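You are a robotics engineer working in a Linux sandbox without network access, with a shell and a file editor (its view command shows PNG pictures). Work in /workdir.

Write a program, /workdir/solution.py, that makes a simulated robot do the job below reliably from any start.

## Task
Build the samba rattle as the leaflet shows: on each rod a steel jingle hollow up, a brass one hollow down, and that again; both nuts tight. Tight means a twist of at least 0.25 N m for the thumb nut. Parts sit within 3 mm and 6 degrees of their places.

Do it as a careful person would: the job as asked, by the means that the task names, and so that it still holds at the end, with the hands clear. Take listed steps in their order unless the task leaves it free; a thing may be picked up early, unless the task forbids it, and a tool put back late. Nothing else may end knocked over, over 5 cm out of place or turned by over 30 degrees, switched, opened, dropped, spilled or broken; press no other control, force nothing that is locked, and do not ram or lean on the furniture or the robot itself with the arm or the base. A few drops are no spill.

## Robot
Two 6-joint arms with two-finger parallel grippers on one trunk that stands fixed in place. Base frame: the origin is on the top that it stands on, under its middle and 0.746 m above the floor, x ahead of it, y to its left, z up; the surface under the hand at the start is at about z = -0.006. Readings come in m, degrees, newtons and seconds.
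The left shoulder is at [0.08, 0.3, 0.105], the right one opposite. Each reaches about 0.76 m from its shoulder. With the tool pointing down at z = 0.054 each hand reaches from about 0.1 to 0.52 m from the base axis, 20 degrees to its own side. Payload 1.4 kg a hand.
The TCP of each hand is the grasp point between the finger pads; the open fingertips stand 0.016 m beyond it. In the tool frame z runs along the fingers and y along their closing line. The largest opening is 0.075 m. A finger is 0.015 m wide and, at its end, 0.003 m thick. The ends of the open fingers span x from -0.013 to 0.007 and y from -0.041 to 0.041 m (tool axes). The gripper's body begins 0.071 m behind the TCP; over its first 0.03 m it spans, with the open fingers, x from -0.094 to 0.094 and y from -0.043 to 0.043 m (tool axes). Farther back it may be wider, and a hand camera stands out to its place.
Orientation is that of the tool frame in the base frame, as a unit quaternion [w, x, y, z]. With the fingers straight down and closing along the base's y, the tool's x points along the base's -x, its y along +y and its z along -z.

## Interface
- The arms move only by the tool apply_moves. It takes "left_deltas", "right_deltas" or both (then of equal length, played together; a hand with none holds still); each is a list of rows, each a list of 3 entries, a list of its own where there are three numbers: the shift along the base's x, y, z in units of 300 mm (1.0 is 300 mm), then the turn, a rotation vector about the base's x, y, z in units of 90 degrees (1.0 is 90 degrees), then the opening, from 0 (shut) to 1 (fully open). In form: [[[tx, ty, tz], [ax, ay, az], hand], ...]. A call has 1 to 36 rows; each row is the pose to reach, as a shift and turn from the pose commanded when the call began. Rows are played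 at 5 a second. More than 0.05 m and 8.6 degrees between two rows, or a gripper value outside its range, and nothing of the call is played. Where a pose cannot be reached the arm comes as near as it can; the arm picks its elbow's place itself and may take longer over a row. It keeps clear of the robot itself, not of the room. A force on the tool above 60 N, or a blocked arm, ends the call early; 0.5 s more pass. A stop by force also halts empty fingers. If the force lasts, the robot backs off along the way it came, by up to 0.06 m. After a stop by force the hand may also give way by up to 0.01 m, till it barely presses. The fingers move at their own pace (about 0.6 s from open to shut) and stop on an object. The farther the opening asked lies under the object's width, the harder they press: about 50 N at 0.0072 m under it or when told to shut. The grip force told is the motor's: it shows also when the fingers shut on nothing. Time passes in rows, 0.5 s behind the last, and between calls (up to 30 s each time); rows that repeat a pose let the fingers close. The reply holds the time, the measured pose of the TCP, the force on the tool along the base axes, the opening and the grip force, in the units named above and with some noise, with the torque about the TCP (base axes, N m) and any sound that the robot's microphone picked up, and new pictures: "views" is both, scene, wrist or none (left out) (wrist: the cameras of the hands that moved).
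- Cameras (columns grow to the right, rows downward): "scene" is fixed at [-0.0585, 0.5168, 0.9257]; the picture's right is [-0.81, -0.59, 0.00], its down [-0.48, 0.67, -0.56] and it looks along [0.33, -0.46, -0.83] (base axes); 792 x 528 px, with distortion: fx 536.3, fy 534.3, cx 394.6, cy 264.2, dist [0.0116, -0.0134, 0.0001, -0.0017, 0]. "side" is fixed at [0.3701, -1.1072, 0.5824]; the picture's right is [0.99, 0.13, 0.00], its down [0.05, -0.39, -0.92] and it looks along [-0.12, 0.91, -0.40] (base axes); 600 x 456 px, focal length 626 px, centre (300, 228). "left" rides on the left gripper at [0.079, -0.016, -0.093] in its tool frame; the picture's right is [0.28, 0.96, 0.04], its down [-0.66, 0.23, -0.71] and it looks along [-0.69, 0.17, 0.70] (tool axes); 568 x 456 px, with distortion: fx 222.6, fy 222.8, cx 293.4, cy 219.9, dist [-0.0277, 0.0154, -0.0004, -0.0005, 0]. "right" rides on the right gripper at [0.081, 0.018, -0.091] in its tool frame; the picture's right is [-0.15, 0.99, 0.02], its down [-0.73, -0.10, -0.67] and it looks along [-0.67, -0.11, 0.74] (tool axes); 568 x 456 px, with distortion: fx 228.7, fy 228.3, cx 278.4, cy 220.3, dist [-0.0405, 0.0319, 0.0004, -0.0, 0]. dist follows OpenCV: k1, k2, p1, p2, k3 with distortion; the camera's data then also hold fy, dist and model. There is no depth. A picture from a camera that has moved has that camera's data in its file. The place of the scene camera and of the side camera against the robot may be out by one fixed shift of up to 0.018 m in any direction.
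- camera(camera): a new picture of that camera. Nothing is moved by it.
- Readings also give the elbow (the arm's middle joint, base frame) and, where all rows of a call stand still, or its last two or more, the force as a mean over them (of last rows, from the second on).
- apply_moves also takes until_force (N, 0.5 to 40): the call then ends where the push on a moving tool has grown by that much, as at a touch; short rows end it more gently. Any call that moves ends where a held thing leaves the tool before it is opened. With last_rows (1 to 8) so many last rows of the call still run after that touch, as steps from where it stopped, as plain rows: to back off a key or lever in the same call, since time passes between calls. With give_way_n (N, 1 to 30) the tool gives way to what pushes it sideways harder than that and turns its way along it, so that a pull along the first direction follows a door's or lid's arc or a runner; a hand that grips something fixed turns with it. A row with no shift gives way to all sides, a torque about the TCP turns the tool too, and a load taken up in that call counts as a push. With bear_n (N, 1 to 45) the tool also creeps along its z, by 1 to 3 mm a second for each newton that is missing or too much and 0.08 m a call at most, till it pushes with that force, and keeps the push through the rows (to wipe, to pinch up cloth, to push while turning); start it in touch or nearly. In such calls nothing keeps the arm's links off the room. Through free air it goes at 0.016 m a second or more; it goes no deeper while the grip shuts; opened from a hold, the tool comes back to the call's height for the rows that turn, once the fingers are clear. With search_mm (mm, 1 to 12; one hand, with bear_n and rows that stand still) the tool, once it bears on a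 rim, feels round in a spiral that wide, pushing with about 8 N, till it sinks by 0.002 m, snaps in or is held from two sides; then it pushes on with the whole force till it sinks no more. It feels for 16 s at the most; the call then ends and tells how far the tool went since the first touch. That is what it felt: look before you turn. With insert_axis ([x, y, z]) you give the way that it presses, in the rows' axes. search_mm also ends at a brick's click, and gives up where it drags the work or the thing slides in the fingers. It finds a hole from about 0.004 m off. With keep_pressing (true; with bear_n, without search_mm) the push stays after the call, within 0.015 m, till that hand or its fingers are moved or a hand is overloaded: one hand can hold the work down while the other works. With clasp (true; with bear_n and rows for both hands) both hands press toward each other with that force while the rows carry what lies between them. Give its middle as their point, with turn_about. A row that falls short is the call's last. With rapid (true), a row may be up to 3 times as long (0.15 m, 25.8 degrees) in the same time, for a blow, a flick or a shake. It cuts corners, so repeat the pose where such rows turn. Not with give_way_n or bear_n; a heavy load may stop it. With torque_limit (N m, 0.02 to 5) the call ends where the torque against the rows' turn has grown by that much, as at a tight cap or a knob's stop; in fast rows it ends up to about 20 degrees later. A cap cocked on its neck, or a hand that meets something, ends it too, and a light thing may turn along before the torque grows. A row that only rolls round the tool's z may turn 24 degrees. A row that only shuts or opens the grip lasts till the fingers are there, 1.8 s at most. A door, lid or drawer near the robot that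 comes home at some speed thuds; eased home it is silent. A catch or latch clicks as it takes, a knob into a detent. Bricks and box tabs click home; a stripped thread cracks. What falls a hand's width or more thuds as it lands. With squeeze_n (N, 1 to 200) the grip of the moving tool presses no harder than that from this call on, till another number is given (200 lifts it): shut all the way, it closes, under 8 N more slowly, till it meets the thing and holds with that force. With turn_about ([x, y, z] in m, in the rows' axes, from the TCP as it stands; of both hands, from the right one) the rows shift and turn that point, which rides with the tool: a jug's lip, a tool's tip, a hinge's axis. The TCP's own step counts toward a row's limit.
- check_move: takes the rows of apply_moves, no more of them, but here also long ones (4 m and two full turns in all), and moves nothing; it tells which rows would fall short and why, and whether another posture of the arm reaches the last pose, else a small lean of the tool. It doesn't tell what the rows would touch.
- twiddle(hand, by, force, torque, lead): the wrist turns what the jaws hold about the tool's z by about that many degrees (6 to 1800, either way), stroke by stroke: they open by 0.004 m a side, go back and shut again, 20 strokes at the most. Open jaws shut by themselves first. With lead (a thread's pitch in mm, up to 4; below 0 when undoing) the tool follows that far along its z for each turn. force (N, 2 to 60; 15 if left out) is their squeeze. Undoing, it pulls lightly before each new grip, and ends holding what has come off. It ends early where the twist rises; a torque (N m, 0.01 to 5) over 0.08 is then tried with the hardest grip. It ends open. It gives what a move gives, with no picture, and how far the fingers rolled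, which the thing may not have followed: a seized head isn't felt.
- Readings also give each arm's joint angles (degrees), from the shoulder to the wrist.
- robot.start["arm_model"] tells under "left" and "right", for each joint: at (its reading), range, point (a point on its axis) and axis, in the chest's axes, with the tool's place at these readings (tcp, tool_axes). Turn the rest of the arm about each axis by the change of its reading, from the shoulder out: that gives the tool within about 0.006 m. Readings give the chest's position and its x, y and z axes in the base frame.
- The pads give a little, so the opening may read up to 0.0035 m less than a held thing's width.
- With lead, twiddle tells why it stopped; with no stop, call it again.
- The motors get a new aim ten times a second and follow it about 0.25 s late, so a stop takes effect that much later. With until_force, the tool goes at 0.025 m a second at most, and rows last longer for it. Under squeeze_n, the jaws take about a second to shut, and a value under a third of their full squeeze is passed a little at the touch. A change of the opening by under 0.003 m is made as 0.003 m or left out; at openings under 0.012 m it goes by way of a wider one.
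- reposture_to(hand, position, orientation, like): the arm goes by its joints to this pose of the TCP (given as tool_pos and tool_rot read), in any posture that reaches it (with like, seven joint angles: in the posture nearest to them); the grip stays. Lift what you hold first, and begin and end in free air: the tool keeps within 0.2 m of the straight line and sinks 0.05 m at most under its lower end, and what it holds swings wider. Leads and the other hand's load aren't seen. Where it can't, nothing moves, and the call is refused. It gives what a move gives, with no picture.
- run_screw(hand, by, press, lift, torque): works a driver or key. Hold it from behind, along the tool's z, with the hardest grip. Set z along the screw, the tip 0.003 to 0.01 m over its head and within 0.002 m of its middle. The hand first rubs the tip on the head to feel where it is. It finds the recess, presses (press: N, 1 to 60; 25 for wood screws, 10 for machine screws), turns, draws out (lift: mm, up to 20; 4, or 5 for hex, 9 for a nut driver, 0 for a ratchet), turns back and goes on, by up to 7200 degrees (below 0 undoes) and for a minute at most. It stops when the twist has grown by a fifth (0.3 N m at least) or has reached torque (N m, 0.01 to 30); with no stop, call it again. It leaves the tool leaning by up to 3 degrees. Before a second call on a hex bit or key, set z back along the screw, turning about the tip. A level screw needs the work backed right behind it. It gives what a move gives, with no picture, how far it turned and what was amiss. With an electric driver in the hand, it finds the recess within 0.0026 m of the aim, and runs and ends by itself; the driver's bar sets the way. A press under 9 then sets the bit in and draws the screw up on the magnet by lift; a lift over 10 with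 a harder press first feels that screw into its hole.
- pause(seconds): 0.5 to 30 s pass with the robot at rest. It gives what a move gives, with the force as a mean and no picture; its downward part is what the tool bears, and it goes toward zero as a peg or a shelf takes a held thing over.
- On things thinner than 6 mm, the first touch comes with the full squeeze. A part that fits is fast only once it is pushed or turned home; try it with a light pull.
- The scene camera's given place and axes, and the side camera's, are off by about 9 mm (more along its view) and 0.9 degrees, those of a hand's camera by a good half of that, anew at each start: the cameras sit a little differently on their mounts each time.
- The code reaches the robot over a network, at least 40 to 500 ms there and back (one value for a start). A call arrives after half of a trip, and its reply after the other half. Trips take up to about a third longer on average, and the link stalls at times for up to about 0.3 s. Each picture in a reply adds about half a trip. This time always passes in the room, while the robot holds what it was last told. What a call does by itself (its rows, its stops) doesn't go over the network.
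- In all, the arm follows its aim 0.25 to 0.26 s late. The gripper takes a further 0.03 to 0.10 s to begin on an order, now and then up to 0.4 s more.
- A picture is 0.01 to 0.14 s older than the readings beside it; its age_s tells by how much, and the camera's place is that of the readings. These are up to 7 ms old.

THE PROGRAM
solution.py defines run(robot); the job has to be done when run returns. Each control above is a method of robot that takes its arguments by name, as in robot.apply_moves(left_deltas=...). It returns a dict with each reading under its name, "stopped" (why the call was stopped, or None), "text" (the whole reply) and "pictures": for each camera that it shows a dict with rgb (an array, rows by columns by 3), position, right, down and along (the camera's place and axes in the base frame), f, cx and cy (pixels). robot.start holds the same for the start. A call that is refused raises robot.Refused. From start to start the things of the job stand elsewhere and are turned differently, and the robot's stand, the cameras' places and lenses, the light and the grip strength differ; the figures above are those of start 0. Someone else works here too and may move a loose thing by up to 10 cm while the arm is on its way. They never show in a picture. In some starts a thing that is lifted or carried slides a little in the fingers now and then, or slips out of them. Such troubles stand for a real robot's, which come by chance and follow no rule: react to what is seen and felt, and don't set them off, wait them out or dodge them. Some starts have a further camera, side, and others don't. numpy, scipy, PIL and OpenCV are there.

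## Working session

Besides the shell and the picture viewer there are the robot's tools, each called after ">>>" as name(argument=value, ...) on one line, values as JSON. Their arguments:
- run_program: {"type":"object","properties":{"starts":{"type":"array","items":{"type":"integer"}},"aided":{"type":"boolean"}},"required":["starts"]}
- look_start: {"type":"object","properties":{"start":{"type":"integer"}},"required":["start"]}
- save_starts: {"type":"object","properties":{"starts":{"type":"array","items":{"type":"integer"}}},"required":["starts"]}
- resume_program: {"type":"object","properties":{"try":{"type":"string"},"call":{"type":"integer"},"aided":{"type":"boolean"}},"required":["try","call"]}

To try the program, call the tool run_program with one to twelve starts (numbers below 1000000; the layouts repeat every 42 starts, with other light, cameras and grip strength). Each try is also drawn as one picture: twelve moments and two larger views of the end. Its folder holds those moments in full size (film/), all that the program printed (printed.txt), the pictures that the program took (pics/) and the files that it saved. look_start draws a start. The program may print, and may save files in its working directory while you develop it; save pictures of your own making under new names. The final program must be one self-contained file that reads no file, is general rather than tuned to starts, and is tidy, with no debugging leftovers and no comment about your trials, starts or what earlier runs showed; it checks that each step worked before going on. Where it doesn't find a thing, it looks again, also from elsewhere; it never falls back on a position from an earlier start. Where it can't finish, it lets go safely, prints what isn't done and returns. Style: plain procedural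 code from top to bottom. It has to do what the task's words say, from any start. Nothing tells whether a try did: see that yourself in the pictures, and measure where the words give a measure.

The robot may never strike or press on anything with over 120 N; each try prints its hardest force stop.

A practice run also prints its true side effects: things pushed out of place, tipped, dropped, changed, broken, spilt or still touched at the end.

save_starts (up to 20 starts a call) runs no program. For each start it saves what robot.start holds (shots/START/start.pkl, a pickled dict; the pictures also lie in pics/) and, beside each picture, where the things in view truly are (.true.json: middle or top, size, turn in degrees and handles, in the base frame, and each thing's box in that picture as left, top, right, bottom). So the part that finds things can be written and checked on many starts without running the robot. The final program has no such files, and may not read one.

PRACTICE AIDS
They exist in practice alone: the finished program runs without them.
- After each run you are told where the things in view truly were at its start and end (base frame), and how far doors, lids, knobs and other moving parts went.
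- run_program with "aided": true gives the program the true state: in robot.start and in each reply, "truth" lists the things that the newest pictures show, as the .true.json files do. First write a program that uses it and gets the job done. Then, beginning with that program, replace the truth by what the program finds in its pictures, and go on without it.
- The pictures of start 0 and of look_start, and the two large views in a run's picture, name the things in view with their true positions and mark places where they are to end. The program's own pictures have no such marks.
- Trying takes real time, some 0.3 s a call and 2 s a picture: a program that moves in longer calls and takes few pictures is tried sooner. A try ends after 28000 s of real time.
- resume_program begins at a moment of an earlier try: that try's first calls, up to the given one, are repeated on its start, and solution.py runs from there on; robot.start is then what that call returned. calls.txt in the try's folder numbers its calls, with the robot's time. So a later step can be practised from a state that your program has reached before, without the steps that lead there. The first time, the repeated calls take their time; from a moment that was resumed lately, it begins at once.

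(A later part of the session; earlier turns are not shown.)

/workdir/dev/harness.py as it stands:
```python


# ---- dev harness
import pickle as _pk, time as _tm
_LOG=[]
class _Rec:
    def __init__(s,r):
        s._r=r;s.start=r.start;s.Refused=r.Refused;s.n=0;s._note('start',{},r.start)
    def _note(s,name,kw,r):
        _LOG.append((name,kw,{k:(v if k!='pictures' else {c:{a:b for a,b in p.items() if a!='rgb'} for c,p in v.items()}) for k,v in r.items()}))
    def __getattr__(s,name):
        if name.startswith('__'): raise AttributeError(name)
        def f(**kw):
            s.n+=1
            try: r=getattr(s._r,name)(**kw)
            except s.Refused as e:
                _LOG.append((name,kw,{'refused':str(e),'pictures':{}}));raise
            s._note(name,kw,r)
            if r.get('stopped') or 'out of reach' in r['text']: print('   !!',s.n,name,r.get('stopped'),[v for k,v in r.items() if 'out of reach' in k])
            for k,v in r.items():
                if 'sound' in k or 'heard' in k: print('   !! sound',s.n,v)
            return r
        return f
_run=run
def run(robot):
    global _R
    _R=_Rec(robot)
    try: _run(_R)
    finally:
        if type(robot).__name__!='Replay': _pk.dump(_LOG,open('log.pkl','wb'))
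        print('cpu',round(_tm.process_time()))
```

>>> run_program(starts=[3,12,14,21,22,24,26,29,33,37], aided=true)

```text
start 3: the program ran to its end; ended at 73 s after 32 calls; force stops 0; side effects: none; picture: runs/007_start3/film.png
truly, at the start (base frame, m): rattle frame middle [0.312, -0.047, 0.039], turned -86.0 degrees; steel jingle middle [0.21, 0.329, 0.017], turned -85.0 degrees; steel jingle middle [0.288, 0.338, 0.017], turned 77.0 degrees; steel jingle middle [0.364, 0.345, 0.017], turned 102.0 degrees; steel jingle middle [0.218, 0.25, 0.017], turned 87.0 degrees; steel jingle middle [0.295, 0.257, 0.017], turned -76.0 degrees; steel jingle middle [0.374, 0.266, 0.017], turned 83.0 degrees; brass jingle middle [0.335, -0.326, 0.015], turned -66.0 degrees; brass jingle middle [0.413, -0.326, 0.015], turned -76.0 degrees; brass jingle middle [0.492, -0.327, 0.015], turned -81.0 degrees; brass jingle middle [0.336, -0.407, 0.015], turned -100.0 degrees; brass jingle middle [0.414, -0.406, 0.015], turned -88.0 degrees; brass jingle middle [0.491, -0.405, 0.015], turned 99.0 degrees; top rail middle [0.176, -0.044, 0.013], turned 99.0 degrees; spacer sleeve middle [0.084, 0.131, 0.017], turned -88.0 degrees; spacer sleeve middle [0.571, -0.268, 0.017], turned 9.0 degrees
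truly, at the end (base frame, m): rattle frame middle [0.312, -0.047, 0.039], turned -86.0 degrees; steel jingle middle [0.21, 0.329, 0.017], turned -85.0 degrees; steel jingle middle [0.288, 0.338, 0.017], turned 77.0 degrees; steel jingle middle [0.364, 0.345, 0.017], turned 102.0 degrees; steel jingle middle [0.218, 0.25, 0.017], turned 87.0 degrees; steel jingle middle [0.295, 0.257, 0.017], turned -76.0 degrees; steel jingle middle [0.374, 0.266, 0.017], turned 83.0 degrees; brass jingle middle [0.335, -0.326, 0.015], turned -66.0 degrees; brass jingle middle [0.413, -0.326, 0.015], turned -76.0 degrees; brass jingle middle [0.492, -0.327, 0.015], turned -81.0 degrees; brass jingle middle [0.336, -0.407, 0.015], turned -100.0 degrees; brass jingle middle [0.414, -0.406, 0.015], turned -88.0 degrees; brass jingle middle [0.491, -0.405, 0.015], turned 99.0 degrees; top rail middle [0.176, -0.044, 0.013], turned 99.0 degrees; spacer sleeve middle [0.084, 0.131, 0.017], turned -88.0 degrees; spacer sleeve middle [0.571, -0.268, 0.017], turned 9.0 degrees
   !! 15 apply_moves stopped in row 7 (left hand): the arm was blocked; the commanded pose is now the measured one []
   !! 16 apply_moves None ['row 1 (row 1: joint 4 at its end (1 is at the shoulder); short by 0.004 m and 7.0 degrees)']
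cpu 1

start 12: the program ran to its end; ended at 82 s after 32 calls; force stops 0; side effects: none; picture: runs/007_start12/film.png
truly, at the start (base frame, m): rattle frame middle [0.32, 0.094, 0.035], turned -132.0 degrees; steel jingle middle [0.494, 0.481, 0.013], turned -157.0 degrees; steel jingle middle [0.539, 0.416, 0.013], turned 27.0 degrees; steel jingle middle [0.583, 0.352, 0.013], turned -161.0 degrees; steel jingle middle [0.428, 0.435, 0.013], turned 36.0 degrees; steel jingle middle [0.472, 0.372, 0.013], turned -163.0 degrees; steel jingle middle [0.516, 0.307, 0.013], turned -167.0 degrees; brass jingle middle [0.117, -0.051, 0.011], turned -140.0 degrees; brass jingle middle [0.166, -0.111, 0.011], turned 25.0 degrees; brass jingle middle [0.218, -0.17, 0.011], turned 32.0 degrees; brass jingle middle [0.056, -0.102, 0.011], turned 17.0 degrees; brass jingle middle [0.105, -0.163, 0.011], turned 47.0 degrees; brass jingle middle [0.156, -0.222, 0.011], turned -148.0 degrees; top rail middle [0.274, 0.214, 0.009], turned -135.0 degrees; spacer sleeve middle [0.249, 0.351, 0.013], turned 67.0 degrees; spacer sleeve middle [0.547, 0.101, 0.013], turned -154.0 degrees
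truly, at the end (base frame, m): rattle frame middle [0.32, 0.094, 0.035], turned -132.0 degrees; steel jingle middle [0.494, 0.481, 0.013], turned -157.0 degrees; steel jingle middle [0.539, 0.416, 0.013], turned 27.0 degrees; steel jingle middle [0.583, 0.352, 0.013], turned -161.0 degrees; steel jingle middle [0.428, 0.435, 0.013], turned 36.0 degrees; steel jingle middle [0.472, 0.372, 0.013], turned -163.0 degrees; steel jingle middle [0.516, 0.307, 0.013], turned -167.0 degrees; brass jingle middle [0.117, -0.051, 0.011], turned -140.0 degrees; brass jingle middle [0.166, -0.111, 0.011], turned 25.0 degrees; brass jingle middle [0.218, -0.17, 0.011], turned 32.0 degrees; brass jingle middle [0.056, -0.102, 0.011], turned 17.0 degrees; brass jingle middle [0.105, -0.163, 0.011], turned 47.0 degrees; brass jingle middle [0.156, -0.222, 0.011], turned -148.0 degrees; top rail middle [0.274, 0.214, 0.009], turned -135.0 degrees; spacer sleeve middle [0.249, 0.351, 0.013], turned 67.0 degrees; spacer sleeve middle [0.547, 0.101, 0.013], turned -154.0 degrees
cpu 1

start 14: the program ran to its end; ended at 75 s after 32 calls; force stops 0; side effects: none; picture: runs/007_start14/film.png
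truly, at the start (base frame, m): rattle frame middle [0.378, 0.203, 0.039], turned -122.0 degrees; steel jingle middle [0.474, 0.511, 0.017], turned 66.0 degrees; steel jingle middle [0.546, 0.481, 0.017], turned 52.0 degrees; steel jingle middle [0.619, 0.453, 0.017], turned 65.0 degrees; steel jingle middle [0.443, 0.438, 0.017], turned 57.0 degrees; steel jingle middle [0.515, 0.408, 0.017], turned 57.0 degrees; steel jingle middle [0.588, 0.378, 0.017], turned -97.0 degrees; brass jingle middle [0.198, -0.027, 0.015], turned -115.0 degrees; brass jingle middle [0.252, -0.082, 0.015], turned -124.0 degrees; brass jingle middle [0.306, -0.139, 0.015], turned 44.0 degrees; brass jingle middle [0.14, -0.082, 0.015], turned -141.0 degrees; brass jingle middle [0.194, -0.139, 0.015], turned -156.0 degrees; brass jingle middle [0.249, -0.194, 0.015], turned 33.0 degrees; top rail middle [0.298, 0.304, 0.014], turned -96.0 degrees; spacer sleeve middle [0.701, 0.33, 0.017], turned -87.0 degrees; spacer sleeve middle [0.435, 0.002, 0.017], turned 161.0 degrees
truly, at the end (base frame, m): rattle frame middle [0.378, 0.203, 0.039], turned -122.0 degrees; steel jingle middle [0.474, 0.511, 0.017], turned 66.0 degrees; steel jingle middle [0.546, 0.481, 0.017], turned 52.0 degrees; steel jingle middle [0.619, 0.453, 0.017], turned 65.0 degrees; steel jingle middle [0.443, 0.438, 0.017], turned 57.0 degrees; steel jingle middle [0.515, 0.408, 0.017], turned 57.0 degrees; steel jingle middle [0.588, 0.378, 0.017], turned -97.0 degrees; brass jingle middle [0.198, -0.027, 0.015], turned -115.0 degrees; brass jingle middle [0.252, -0.082, 0.015], turned -124.0 degrees; brass jingle middle [0.306, -0.139, 0.015], turned 44.0 degrees; brass jingle middle [0.14, -0.082, 0.015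], turned -141.0 degrees; brass jingle middle [0.194, -0.139, 0.015], turned -156.0 degrees; brass jingle middle [0.249, -0.194, 0.015], turned 33.0 degrees; top rail middle [0.298, 0.304, 0.014], turned -96.0 degrees; spacer sleeve middle [0.701, 0.33, 0.017], turned -87.0 degrees; spacer sleeve middle [0.435, 0.002, 0.017], turned 161.0 degrees
cpu 1

start 21: the program ran to its end; ended at 79 s after 32 calls; force stops 0; side effects: none; picture: runs/007_start21/film.png
truly, at the start (base frame, m): rattle frame middle [0.295, 0.21, 0.04], turned -78.0 degrees; steel jingle middle [0.131, 0.542, 0.018], turned 75.0 degrees; steel jingle middle [0.208, 0.533, 0.018], turned 74.0 degrees; steel jingle middle [0.285, 0.526, 0.018], turned 69.0 degrees; steel jingle middle [0.121, 0.463, 0.018], turned -111.0 degrees; steel jingle middle [0.198, 0.454, 0.018], turned -89.0 degrees; steel jingle middle [0.275, 0.444, 0.018], turned -93.0 degrees; brass jingle middle [0.279, -0.063, 0.017], turned 93.0 degrees; brass jingle middle [0.355, -0.047, 0.017], turned 107.0 degrees; brass jingle middle [0.432, -0.032, 0.017], turned -83.0 degrees; brass jingle middle [0.295, -0.141, 0.017], turned 77.0 degrees; brass jingle middle [0.371, -0.125, 0.017], turned 104.0 degrees; brass jingle middle [0.447, -0.11, 0.017], turned 93.0 degrees; top rail middle [0.227, 0.197, 0.015], turned -66.0 degrees; spacer sleeve middle [0.058, 0.59, 0.018], turned -166.0 degrees; spacer sleeve middle [0.084, 0.064, 0.018], turned 49.0 degrees
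truly, at the end (base frame, m): rattle frame middle [0.295, 0.21, 0.04], turned -78.0 degrees; steel jingle middle [0.131, 0.542, 0.018], turned 75.0 degrees; steel jingle middle [0.208, 0.533, 0.018], turned 74.0 degrees; steel jingle middle [0.285, 0.526, 0.018], turned 69.0 degrees; steel jingle middle [0.121, 0.463, 0.018], turned -111.0 degrees; steel jingle middle [0.198, 0.454, 0.018], turned -89.0 degrees; steel jingle middle [0.275, 0.444, 0.018], turned -93.0 degrees; brass jingle middle [0.279, -0.063, 0.017], turned 93.0 degrees; brass jingle middle [0.355, -0.047, 0.017], turned 107.0 degrees; brass jingle middle [0.432, -0.032, 0.017], turned -83.0 degrees; brass jingle middle [0.295, -0.141, 0.017], turned 77.0 degrees; brass jingle middle [0.371, -0.125, 0.017], turned 104.0 degrees; brass jingle middle [0.447, -0.11, 0.017], turned 93.0 degrees; top rail middle [0.227, 0.197, 0.015], turned -66.0 degrees; spacer sleeve middle [0.058, 0.59, 0.018], turned -166.0 degrees; spacer sleeve middle [0.084, 0.064, 0.018], turned 49.0 degrees
cpu 1

start 22: the program ran to its end; ended at 85 s after 32 calls; force stops 0; side effects: none; picture: runs/007_start22/film.png
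truly, at the start (base frame, m): rattle frame middle [0.299, -0.045, 0.04], turned -93.0 degrees; steel jingle middle [0.173, 0.305, 0.018], turned -76.0 degrees; steel jingle middle [0.25, 0.304, 0.018], turned 97.0 degrees; steel jingle middle [0.328, 0.305, 0.018], turned -93.0 degrees; steel jingle middle [0.172, 0.225, 0.018], turned -71.0 degrees; steel jingle middle [0.25, 0.224, 0.018], turned -83.0 degrees; steel jingle middle [0.328, 0.226, 0.018], turned 100.0 degrees; brass jingle middle [0.265, -0.288, 0.016], turned -102.0 degrees; brass jingle middle [0.343, -0.29, 0.016], turned -94.0 degrees; brass jingle middle [0.421, -0.293, 0.016], turned 106.0 degrees; brass jingle middle [0.262, -0.368, 0.016], turned 90.0 degrees; brass jingle middle [0.341, -0.37, 0.016], turned -111.0 degrees; brass jingle middle [0.418, -0.372, 0.016], turned -69.0 degrees; top rail middle [0.212, -0.016, 0.014], turned 80.0 degrees; spacer sleeve middle [0.372, 0.157, 0.018], turned 5.0 degrees; spacer sleeve middle [0.369, 0.103, 0.004], turned -135.0 degrees
truly, at the end (base frame, m): rattle frame middle [0.299, -0.045, 0.04], turned -93.0 degrees; steel jingle middle [0.173, 0.305, 0.018], turned -76.0 degrees; steel jingle middle [0.25, 0.304, 0.018], turned 97.0 degrees; steel jingle middle [0.328, 0.305, 0.018], turned -93.0 degrees; steel jingle middle [0.172, 0.225, 0.018], turned -71.0 degrees; steel jingle middle [0.25, 0.224, 0.018], turned -83.0 degrees; steel jingle middle [0.328, 0.226, 0.018], turned 100.0 degrees; brass jingle middle [0.265, -0.288, 0.016], turned -102.0 degrees; brass jingle middle [0.343, -0.29, 0.016], turned -94.0 degrees; brass jingle middle [0.421, -0.293, 0.016], turned 106.0 degrees; brass jingle middle [0.262, -0.368, 0.016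], turned 90.0 degrees; brass jingle middle [0.341, -0.37, 0.016], turned -111.0 degrees; brass jingle middle [0.418, -0.372, 0.016], turned -69.0 degrees; top rail middle [0.212, -0.016, 0.014], turned 80.0 degrees; spacer sleeve middle [0.372, 0.157, 0.018], turned 5.0 degrees; spacer sleeve middle [0.369, 0.103, 0.004], turned -135.0 degrees
   !! 15 apply_moves stopped in row 7 (left hand): the arm was blocked; the commanded pose is now the measured one []
cpu 1

start 24: the program ran to its end; ended at 84 s after 32 calls; force stops 0; side effects: none; picture: runs/007_start24/film.png
truly, at the start (base frame, m): rattle frame middle [0.319, 0.087, 0.042], turned -92.0 degrees; steel jingle middle [0.278, 0.484, 0.02], turned -102.0 degrees; steel jingle middle [0.351, 0.457, 0.02], turned -120.0 degrees; steel jingle middle [0.424, 0.431, 0.02], turned 78.0 degrees; steel jingle middle [0.251, 0.408, 0.02], turned -128.0 degrees; steel jingle middle [0.323, 0.382, 0.02], turned 78.0 degrees; steel jingle middle [0.397, 0.356, 0.02], turned 51.0 degrees; brass jingle middle [0.209, -0.196, 0.018], turned -104.0 degrees; brass jingle middle [0.285, -0.202, 0.018], turned -80.0 degrees; brass jingle middle [0.363, -0.208, 0.018], turned 68.0 degrees; brass jingle middle [0.202, -0.276, 0.018], turned -79.0 degrees; brass jingle middle [0.279, -0.282, 0.018], turned -124.0 degrees; brass jingle middle [0.356, -0.288, 0.018], turned 112.0 degrees; top rail middle [0.246, 0.047, 0.016], turned 93.0 degrees; spacer sleeve middle [0.62, 0.256, 0.02], turned -3.0 degrees; spacer sleeve middle [0.02, -0.077, 0.02], turned 46.0 degrees
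truly, at the end (base frame, m): rattle frame middle [0.319, 0.087, 0.042], turned -92.0 degrees; steel jingle middle [0.278, 0.484, 0.02], turned -102.0 degrees; steel jingle middle [0.351, 0.457, 0.02], turned -120.0 degrees; steel jingle middle [0.424, 0.431, 0.02], turned 78.0 degrees; steel jingle middle [0.251, 0.408, 0.02], turned -128.0 degrees; steel jingle middle [0.323, 0.382, 0.02], turned 78.0 degrees; steel jingle middle [0.397, 0.356, 0.02], turned 51.0 degrees; brass jingle middle [0.209, -0.196, 0.018], turned -104.0 degrees; brass jingle middle [0.285, -0.202, 0.018], turned -80.0 degrees; brass jingle middle [0.363, -0.208, 0.018], turned 68.0 degrees; brass jingle middle [0.202, -0.276, 0.018], turned -79.0 degrees; brass jingle middle [0.279, -0.282, 0.018], turned -124.0 degrees; brass jingle middle [0.356, -0.288, 0.018], turned 112.0 degrees; top rail middle [0.246, 0.047, 0.016], turned 93.0 degrees; spacer sleeve middle [0.62, 0.256, 0.02], turned -3.0 degrees; spacer sleeve middle [0.02, -0.077, 0.02], turned 46.0 degrees
cpu 1

start 26: the program ran to its end; ended at 79 s after 32 calls; force stops 0; side effects: none; picture: runs/007_start26/film.png
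truly, at the start (base frame, m): rattle frame middle [0.256, 0.319, 0.038], turned -74.0 degrees; steel jingle middle [0.073, 0.733, 0.016], turned 46.0 degrees; steel jingle middle [0.14, 0.693, 0.016], turned -93.0 degrees; steel jingle middle [0.207, 0.654, 0.016], turned 53.0 degrees; steel jingle middle [0.032, 0.664, 0.016], turned 44.0 degrees; steel jingle middle [0.1, 0.625, 0.016], turned -106.0 degrees; steel jingle middle [0.167, 0.585, 0.016], turned -120.0 degrees; brass jingle middle [0.19, -0.028, 0.015], turned -78.0 degrees; brass jingle middle [0.255, 0.016, 0.015], turned 130.0 degrees; brass jingle middle [0.32, 0.06, 0.015], turned 110.0 degrees; brass jingle middle [0.236, -0.094, 0.015], turned 144.0 degrees; brass jingle middle [0.3, -0.05, 0.015], turned -59.0 degrees; brass jingle middle [0.365, -0.007, 0.015], turned 114.0 degrees; top rail middle [0.16, 0.326, 0.013], turned 100.0 degrees; spacer sleeve middle [0.343, 0.277, 0.024], turned 160.0 degrees; spacer sleeve middle [0.295, 0.402, 0.024], turned -69.0 degrees
truly, at the end (base frame, m): rattle frame middle [0.256, 0.319, 0.038], turned -74.0 degrees; steel jingle middle [0.073, 0.733, 0.016], turned 46.0 degrees; steel jingle middle [0.14, 0.693, 0.016], turned -93.0 degrees; steel jingle middle [0.207, 0.654, 0.016], turned 53.0 degrees; steel jingle middle [0.032, 0.664, 0.016], turned 44.0 degrees; steel jingle middle [0.1, 0.625, 0.016], turned -106.0 degrees; steel jingle middle [0.167, 0.585, 0.016], turned -120.0 degrees; brass jingle middle [0.19, -0.028, 0.015], turned -78.0 degrees; brass jingle middle [0.255, 0.016, 0.015], turned 130.0 degrees; brass jingle middle [0.32, 0.06, 0.015], turned 110.0 degrees; brass jingle middle [0.236, -0.094, 0.015], turned 144.0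 degrees; brass jingle middle [0.3, -0.05, 0.015], turned -59.0 degrees; brass jingle middle [0.365, -0.007, 0.015], turned 114.0 degrees; top rail middle [0.16, 0.326, 0.013], turned 100.0 degrees; spacer sleeve middle [0.343, 0.277, 0.024], turned 160.0 degrees; spacer sleeve middle [0.295, 0.402, 0.024], turned -69.0 degrees
cpu 1

start 29: the program ran to its end; ended at 92 s after 32 calls; force stops 0; side effects: none; picture: runs/007_start29/film.png
truly, at the start (base frame, m): rattle frame middle [0.201, 0.404, 0.036], turned 170.0 degrees; steel jingle middle [0.194, 0.58, 0.014], turned 108.0 degrees; steel jingle middle [0.269, 0.6, 0.014], turned -79.0 degrees; steel jingle middle [0.344, 0.618, 0.014], turned 100.0 degrees; steel jingle middle [0.214, 0.502, 0.014], turned 95.0 degrees; steel jingle middle [0.29, 0.522, 0.014], turned 93.0 degrees; steel jingle middle [0.365, 0.541, 0.014], turned 108.0 degrees; brass jingle middle [0.29, -0.053, 0.012], turned -115.0 degrees; brass jingle middle [0.364, -0.077, 0.012], turned 50.0 degrees; brass jingle middle [0.437, -0.101, 0.012], turned 61.0 degrees; brass jingle middle [0.265, -0.127, 0.012], turned 64.0 degrees; brass jingle middle [0.338, -0.152, 0.012], turned 51.0 degrees; brass jingle middle [0.413, -0.177, 0.012], turned 86.0 degrees; top rail middle [0.28, 0.171, 0.01], turned 83.0 degrees; spacer sleeve middle [0.526, 0.499, 0.014], turned 48.0 degrees; spacer sleeve middle [0.294, 0.009, 0.014], turned 47.0 degrees
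truly, at the end (base frame, m): rattle frame middle [0.201, 0.404, 0.036], turned 170.0 degrees; steel jingle middle [0.194, 0.58, 0.014], turned 108.0 degrees; steel jingle middle [0.269, 0.6, 0.014], turned -79.0 degrees; steel jingle middle [0.344, 0.618, 0.014], turned 100.0 degrees; steel jingle middle [0.214, 0.502, 0.014], turned 95.0 degrees; steel jingle middle [0.29, 0.522, 0.014], turned 93.0 degrees; steel jingle middle [0.365, 0.541, 0.014], turned 108.0 degrees; brass jingle middle [0.29, -0.053, 0.012], turned -115.0 degrees; brass jingle middle [0.364, -0.077, 0.012], turned 50.0 degrees; brass jingle middle [0.437, -0.101, 0.012], turned 61.0 degrees; brass jingle middle [0.265, -0.127, 0.012], turned 64.0 degrees; brass jingle middle [0.338, -0.152, 0.012], turned 51.0 degrees; brass jingle middle [0.413, -0.177, 0.012], turned 86.0 degrees; top rail middle [0.28, 0.171, 0.01], turned 83.0 degrees; spacer sleeve middle [0.526, 0.499, 0.014], turned 48.0 degrees; spacer sleeve middle [0.294, 0.009, 0.014], turned 47.0 degrees
cpu 1

start 33: the program ran to its end; ended at 75 s after 32 calls; force stops 0; side effects: none; picture: runs/007_start33/film.png
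truly, at the start (base frame, m): rattle frame middle [0.332, 0.035, 0.044], turned -91.0 degrees; steel jingle middle [0.263, 0.442, 0.022], turned 73.0 degrees; steel jingle middle [0.34, 0.43, 0.022], turned -105.0 degrees; steel jingle middle [0.417, 0.418, 0.022], turned -93.0 degrees; steel jingle middle [0.249, 0.364, 0.022], turned -82.0 degrees; steel jingle middle [0.327, 0.352, 0.022], turned 85.0 degrees; steel jingle middle [0.403, 0.339, 0.022], turned -110.0 degrees; brass jingle middle [0.217, -0.285, 0.02], turned 91.0 degrees; brass jingle middle [0.287, -0.253, 0.02], turned 123.0 degrees; brass jingle middle [0.357, -0.219, 0.02], turned 95.0 degrees; brass jingle middle [0.25, -0.357, 0.02], turned 108.0 degrees; brass jingle middle [0.32, -0.324, 0.02], turned 132.0 degrees; brass jingle middle [0.392, -0.292, 0.02], turned 125.0 degrees; top rail middle [0.247, 0.085, 0.018], turned 86.0 degrees; spacer sleeve middle [0.145, 0.076, 0.022], turned -48.0 degrees; spacer sleeve middle [0.375, -0.053, 0.022], turned 8.0 degrees
truly, at the end (base frame, m): rattle frame middle [0.332, 0.035, 0.044], turned -91.0 degrees; steel jingle middle [0.263, 0.442, 0.022], turned 73.0 degrees; steel jingle middle [0.34, 0.43, 0.022], turned -105.0 degrees; steel jingle middle [0.417, 0.418, 0.022], turned -93.0 degrees; steel jingle middle [0.249, 0.364, 0.022], turned -82.0 degrees; steel jingle middle [0.327, 0.352, 0.022], turned 85.0 degrees; steel jingle middle [0.403, 0.339, 0.022], turned -110.0 degrees; brass jingle middle [0.217, -0.285, 0.02], turned 91.0 degrees; brass jingle middle [0.287, -0.253, 0.02], turned 123.0 degrees; brass jingle middle [0.357, -0.219, 0.02], turned 95.0 degrees; brass jingle middle [0.25, -0.357, 0.02], turned 108.0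 degrees; brass jingle middle [0.32, -0.324, 0.02], turned 132.0 degrees; brass jingle middle [0.392, -0.292, 0.02], turned 125.0 degrees; top rail middle [0.247, 0.085, 0.018], turned 86.0 degrees; spacer sleeve middle [0.145, 0.076, 0.022], turned -48.0 degrees; spacer sleeve middle [0.375, -0.053, 0.022], turned 8.0 degrees
cpu 1

start 37: the program ran to its end; ended at 74 s after 32 calls; force stops 0; side effects: none; picture: runs/007_start37/film.png
truly, at the start (base frame, m): rattle frame middle [0.337, 0.063, 0.037], turned -99.0 degrees; steel jingle middle [0.357, 0.484, 0.015], turned 25.0 degrees; steel jingle middle [0.419, 0.438, 0.015], turned -111.0 degrees; steel jingle middle [0.481, 0.391, 0.015], turned 60.0 degrees; steel jingle middle [0.309, 0.42, 0.015], turned -143.0 degrees; steel jingle middle [0.371, 0.373, 0.015], turned -145.0 degrees; steel jingle middle [0.433, 0.326, 0.015], turned 41.0 degrees; brass jingle middle [0.22, -0.19, 0.014], turned -84.0 degrees; brass jingle middle [0.298, -0.191, 0.014], turned 77.0 degrees; brass jingle middle [0.376, -0.192, 0.014], turned -104.0 degrees; brass jingle middle [0.219, -0.27, 0.014], turned 107.0 degrees; brass jingle middle [0.297, -0.271, 0.014], turned -100.0 degrees; brass jingle middle [0.375, -0.272, 0.014], turned 70.0 degrees; top rail middle [0.223, 0.067, 0.012], turned 77.0 degrees; spacer sleeve middle [0.363, -0.119, 0.015], turned -142.0 degrees; spacer sleeve middle [0.416, -0.123, 0.015], turned -146.0 degrees
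truly, at the end (base frame, m): rattle frame middle [0.337, 0.063, 0.037], turned -99.0 degrees; steel jingle middle [0.357, 0.484, 0.015], turned 25.0 degrees; steel jingle middle [0.419, 0.438, 0.015], turned -111.0 degrees; steel jingle middle [0.481, 0.391, 0.015], turned 60.0 degrees; steel jingle middle [0.309, 0.42, 0.015], turned -143.0 degrees; steel jingle middle [0.371, 0.373, 0.015], turned -145.0 degrees; steel jingle middle [0.433, 0.326, 0.015], turned 41.0 degrees; brass jingle middle [0.22, -0.19, 0.014], turned -84.0 degrees; brass jingle middle [0.298, -0.191, 0.014], turned 77.0 degrees; brass jingle middle [0.376, -0.192, 0.014], turned -104.0 degrees; brass jingle middle [0.219, -0.27, 0.014], turned 107.0 degrees; brass jingle middle [0.297, -0.271, 0.014], turned -100.0 degrees; brass jingle middle [0.375, -0.272, 0.014], turned 70.0 degrees; top rail middle [0.223, 0.067, 0.012], turned 77.0 degrees; spacer sleeve middle [0.363, -0.119, 0.015], turned -142.0 degrees; spacer sleeve middle [0.416, -0.123, 0.015], turned -146.0 degrees
cpu 1
```

```bash
cd /workdir && ls . src dev runs && cat build.sh && cat src/*.py
```

```text
.:
build.sh
dev
pics
runs
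shots
solution.py
src
start0

dev:
ba1.pkl
ba1.py
ba2.pkl
ba2.py
e1.py
e2.py
e3.py
finger.pkl
fingerfit.py
fingerfit2.py
harness.py
kin.py
lib0.py
lib1.py
m_survey.py
mkposes.py
mont.py
poses.pkl
reg.py
replay.py
topdown.py
truths.py
vis0.py

runs:
004_start0
005_start0
005_start1
005_start2
006_start1
007_start12
007_start14
007_start21
007_start22
007_start24
007_start26
007_start29
007_start3
007_start33
007_start37

src:
10_base.py
20_arm.py
30_move.py
#!/bin/bash
# ./build.sh final | ./build.sh [dev main files]
cd /workdir
if [ "$1" = final ]; then cat src/*.py | grep -v '# dev$' > solution.py; else cat src/*.py "$@" dev/harness.py > solution.py; fi
python3 -c "import ast;ast.parse(open('/workdir/solution.py').read())"
"""Build the samba rattle: twelve jingles, two sleeves, the top rail and two thumb nuts.

Lengths are in metres and angles in radians. Poses are 4 x 4 matrices in the base frame,
shifted so that the table top is at z = 0.
"""
from itertools import product
from types import SimpleNamespace

import cv2
import numpy as np
from scipy.optimize import least_squares
from scipy.spatial.transform import Rotation

MM = 0.001
DEG = np.pi / 180
UP = np.array([0.0, 0.0, 1.0])


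# ---------------------------------------------------------------- poses

def norm(vectors):
    return np.linalg.norm(vectors, axis=-1)


def unit(vectors):
    return vectors / np.maximum(norm(vectors), 1e-12)[..., None]


def rot(vector):
    return cv2.Rodrigues(np.array(vector, float))[0]


def pose(place=(0, 0, 0), axes=np.eye(3)):
    matrix = np.eye(4)
    matrix[:3, :3], matrix[:3, 3] = axes, place
    return matrix


def inverse(frame):
    return pose(-frame[:3, 3] @ frame[:3, :3], frame[:3, :3].T)


def carry(frame, points):
    return np.asarray(points, float) @ frame[:3, :3].T + frame[:3, 3]


def turn_about(point, vector):
    turn = rot(vector)
    return pose(point - turn @ point, turn)


def nudged(frame, step):
    """The pose shifted by step[:3] and turned about its own origin by step[3:]."""
    return pose(frame[:3, 3] + step[:3], rot(step[3:]) @ frame[:3, :3])


def step_between(first, second):
    turn = Rotation.from_matrix(second[:3, :3] @ first[:3, :3].T).as_rotvec()
    return np.concatenate([second[:3, 3] - first[:3, 3], turn])


def raised(frame, height):
    return pose(UP * height) @ frame


def at_height(frame, height):
    return raised(frame, height - frame[2, 3])


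def heading(vector):
    return np.arctan2(vector[1], vector[0])


def lean(frame):
    """The angle between a pose's z axis and the vertical."""
    return np.arccos(np.clip(frame[2, 2], -1, 1))


# ---------------------------------------------------------------- the arm's model

JOINTS = [0, 1, 3, 4, 5, 6]
FULL_OPENING = 75 * MM
HAND_CENTRE = np.array([-40, 0, -116]) * MM                    # of mass, in the tool frame
SAG = np.array([0, 1.2, 0, 1.6, 2.0, 0]) * DEG                 # per metre of the hand's lever
SLACK = np.array([0, 0.05, 0, 0.18, 0.14, 0.14]) * DEG         # gear play that gravity takes up
BACKLASH = np.array([0.16, 0.03, 0, 0.02, 0.06, 0.05]) * DEG   # gear play that motion takes up
FRICTION = np.array([0.25, 0.58, 0.58, 0.43, 0.47, 0.38]) * DEG  # a joint trails its aim by this

# An arm's errors: six joint offsets, then shift and turn of its base, then of its tool.
ERROR_MEAN = np.r_[np.zeros(9), 0, -1 * DEG, 0, -0.7 * MM, 0, -1.2 * MM, 0, -0.24 * DEG, 0]
ERROR_SPREAD = np.r_[np.array([0.6, 0.6, 0.6, 4, 3, 3]) * DEG, np.full(3, 40 * MM),
                     np.array([0.3, 0.6, 0.01]) * DEG, np.full(3, 0.4 * MM), np.full(3, 0.2 * DEG)]


def read_pose(reply, side):
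    w, x, y, z = reply[side + "_tool_rot"]
    return pose(reply[side + "_tool_pos"], Rotation.from_quat([x, y, z, w]).as_matrix())


def make_arm(robot, side):
    model = robot.start["arm_model"][side]
    chest = pose(robot.start["chest position"], np.array(robot.start["chest axes"]).T)
    tool_axes = Rotation.from_matrix(np.array(model["tool_axes"]).T).as_matrix()
    arm = SimpleNamespace(
        robot=robot, side=side, mirror=1 if side == "left" else -1,
        zero=np.radians(model["at"])[JOINTS], limits=np.radians(model["range"])[JOINTS],
        points=carry(chest, model["point"])[JOINTS],
        axes=unit(np.array(model["axis"])[JOINTS] @ chest[:3, :3].T),
        tool=chest @ pose(model["tcp"], tool_axes),
        errors=ERROR_MEAN.copy(), play=np.zeros(6), grip=FULL_OPENING)
    arm.joints = arm.zero
    take_readings(arm, robot.start)
    arm.aim = arm.joints
    picture = robot.start["pictures"][side]
    camera_axes = Rotation.from_matrix(np.array([picture["right"], picture["down"], picture["along"]]).T)
    arm.mount = inverse(read_pose(robot.start, side)) @ pose(picture["position"], camera_axes.as_matrix())
    return arm


def chain(arm, joints):
    """The tool's pose and the joints' axes and places for a flawless arm."""
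    link, axes, points = np.eye(4), [], []
    for axis, point, angle in zip(arm.axes, arm.points, joints - arm.zero):
        axes.append(link[:3, :3] @ axis)
        points.append(carry(link, point))
        link = link @ turn_about(point, axis * angle)
    return link @ arm.tool, np.array(axes), np.array(points)


def jacobian(arm, joints, point=(0, 0, 0)):
    """How a point of the tool shifts and how the tool turns with each joint."""
    tool, axes, points = chain(arm, joints)
    return np.vstack([np.cross(axes, carry(tool, point) - points).T, axes.T])


def true_pose(arm, joints, errors=None):
    """Where the tool really is at these joint readings."""
    errors = arm.errors if errors is None else errors
    tool, axes, points = chain(arm, joints)
    reach = carry(tool, HAND_CENTRE) - points
    lever = reach[:, 0] * axes[:, 1] - reach[:, 1] * axes[:, 0]
    bent = joints + errors[:6] + SAG * lever + SLACK * np.tanh(lever / 0.01)
    return nudged(np.eye(4), errors[6:12]) @ chain(arm, bent)[0] @ nudged(np.eye(4), errors[12:])


def tool_now(arm):
    return true_pose(arm, arm.joints + arm.play)


def joints_for(arm, goal, seed=None, margin=0.7 * DEG):
    """The joint readings that put the tool at the goal, or None if it is out of reach."""
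    if seed is None:
        bearing = heading(carry(goal, HAND_CENTRE) - arm.points[0])
        roll = heading(rot(-UP * bearing) @ np.cross(goal[:3, 1], UP))
        seed = np.array([-arm.mirror * bearing, 0.3, 1.5, 1.1, np.pi / 2, arm.mirror * roll])
    joints = seed
    for _ in range(20):
        miss = step_between(true_pose(arm, joints), goal)
        if norm(miss) < 2e-5:
            inside = (joints > arm.limits[:, 0] + margin) & (joints < arm.limits[:, 1] - margin)
            return joints if inside.all() else None
        change = np.linalg.lstsq(jacobian(arm, joints), miss, rcond=1e-3)[0]
        joints = joints + change * min(1, 0.5 / np.abs(change).max())
    return None


def take_readings(arm, reply):
    """Merge the joint angles and the tool pose of a reply, which are rounded differently."""
    joints = np.radians(reply[arm.side + "_joint angles"])[JOINTS]
    weight = np.repeat([1 / (0.1 * MM), 1 / (0.06 * DEG)], 3)
    slope = jacobian(arm, joints) * weight[:, None]
    miss = step_between(chain(arm, joints)[0], read_pose(reply, arm.side)) * weight
    joints = joints + np.linalg.solve(slope.T @ slope + np.eye(6) / (0.04 * DEG) ** 2, slope.T @ miss)
    arm.play = np.clip(arm.play - (joints - arm.joints), -BACKLASH, BACKLASH)
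    arm.joints = joints
    arm.opening = reply[arm.side + "_opening"]
    arm.reply = reply


# ---------------------------------------------------------------- moving

def rows_for(arm, path):
    start = chain(arm, arm.aim)[0]
    steps = [step_between(start, chain(arm, joints)[0]) for joints in path]
    return [[(step[:3] / 0.3).tolist(), (step[3:] / (np.pi / 2)).tolist(), float(arm.grip / FULL_OPENING)]
            for step in steps]


def filled_in(arm, waypoints, stride):
    """A joint path from the present aim through the waypoints, in steps that fit a row."""
    path = [arm.aim]
    for goal in waypoints:
        start = path[-1]
        speeds = np.array([jacobian(arm, joints) @ (goal - start) for joints in np.linspace(start, goal, 3)])
        count = int(max(norm(speeds[:, :3]).max() / stride, norm(speeds[:, 3:]).max() / (8 * DEG))) + 1
        path.extend(np.linspace(start, goal, count + 1)[1:])
    return path[1:]


def follow(arm, waypoints, stride=35 * MM, **options):
    """Send the arm's aim through these joint angles. False if it was stopped or fell short."""
    path = filled_in(arm, waypoints, stride)
    for first in range(0, len(path), 20):
        part = path[first:first + 20]
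        reply = arm.robot.apply_moves(**{arm.side + "_deltas": rows_for(arm, part)}, **options)
        take_readings(arm, reply)
        if reply["stopped"] or "out of reach" in reply["text"]:
            arm.aim = arm.joints
            return False
        arm.aim = part[-1]
    return True
```

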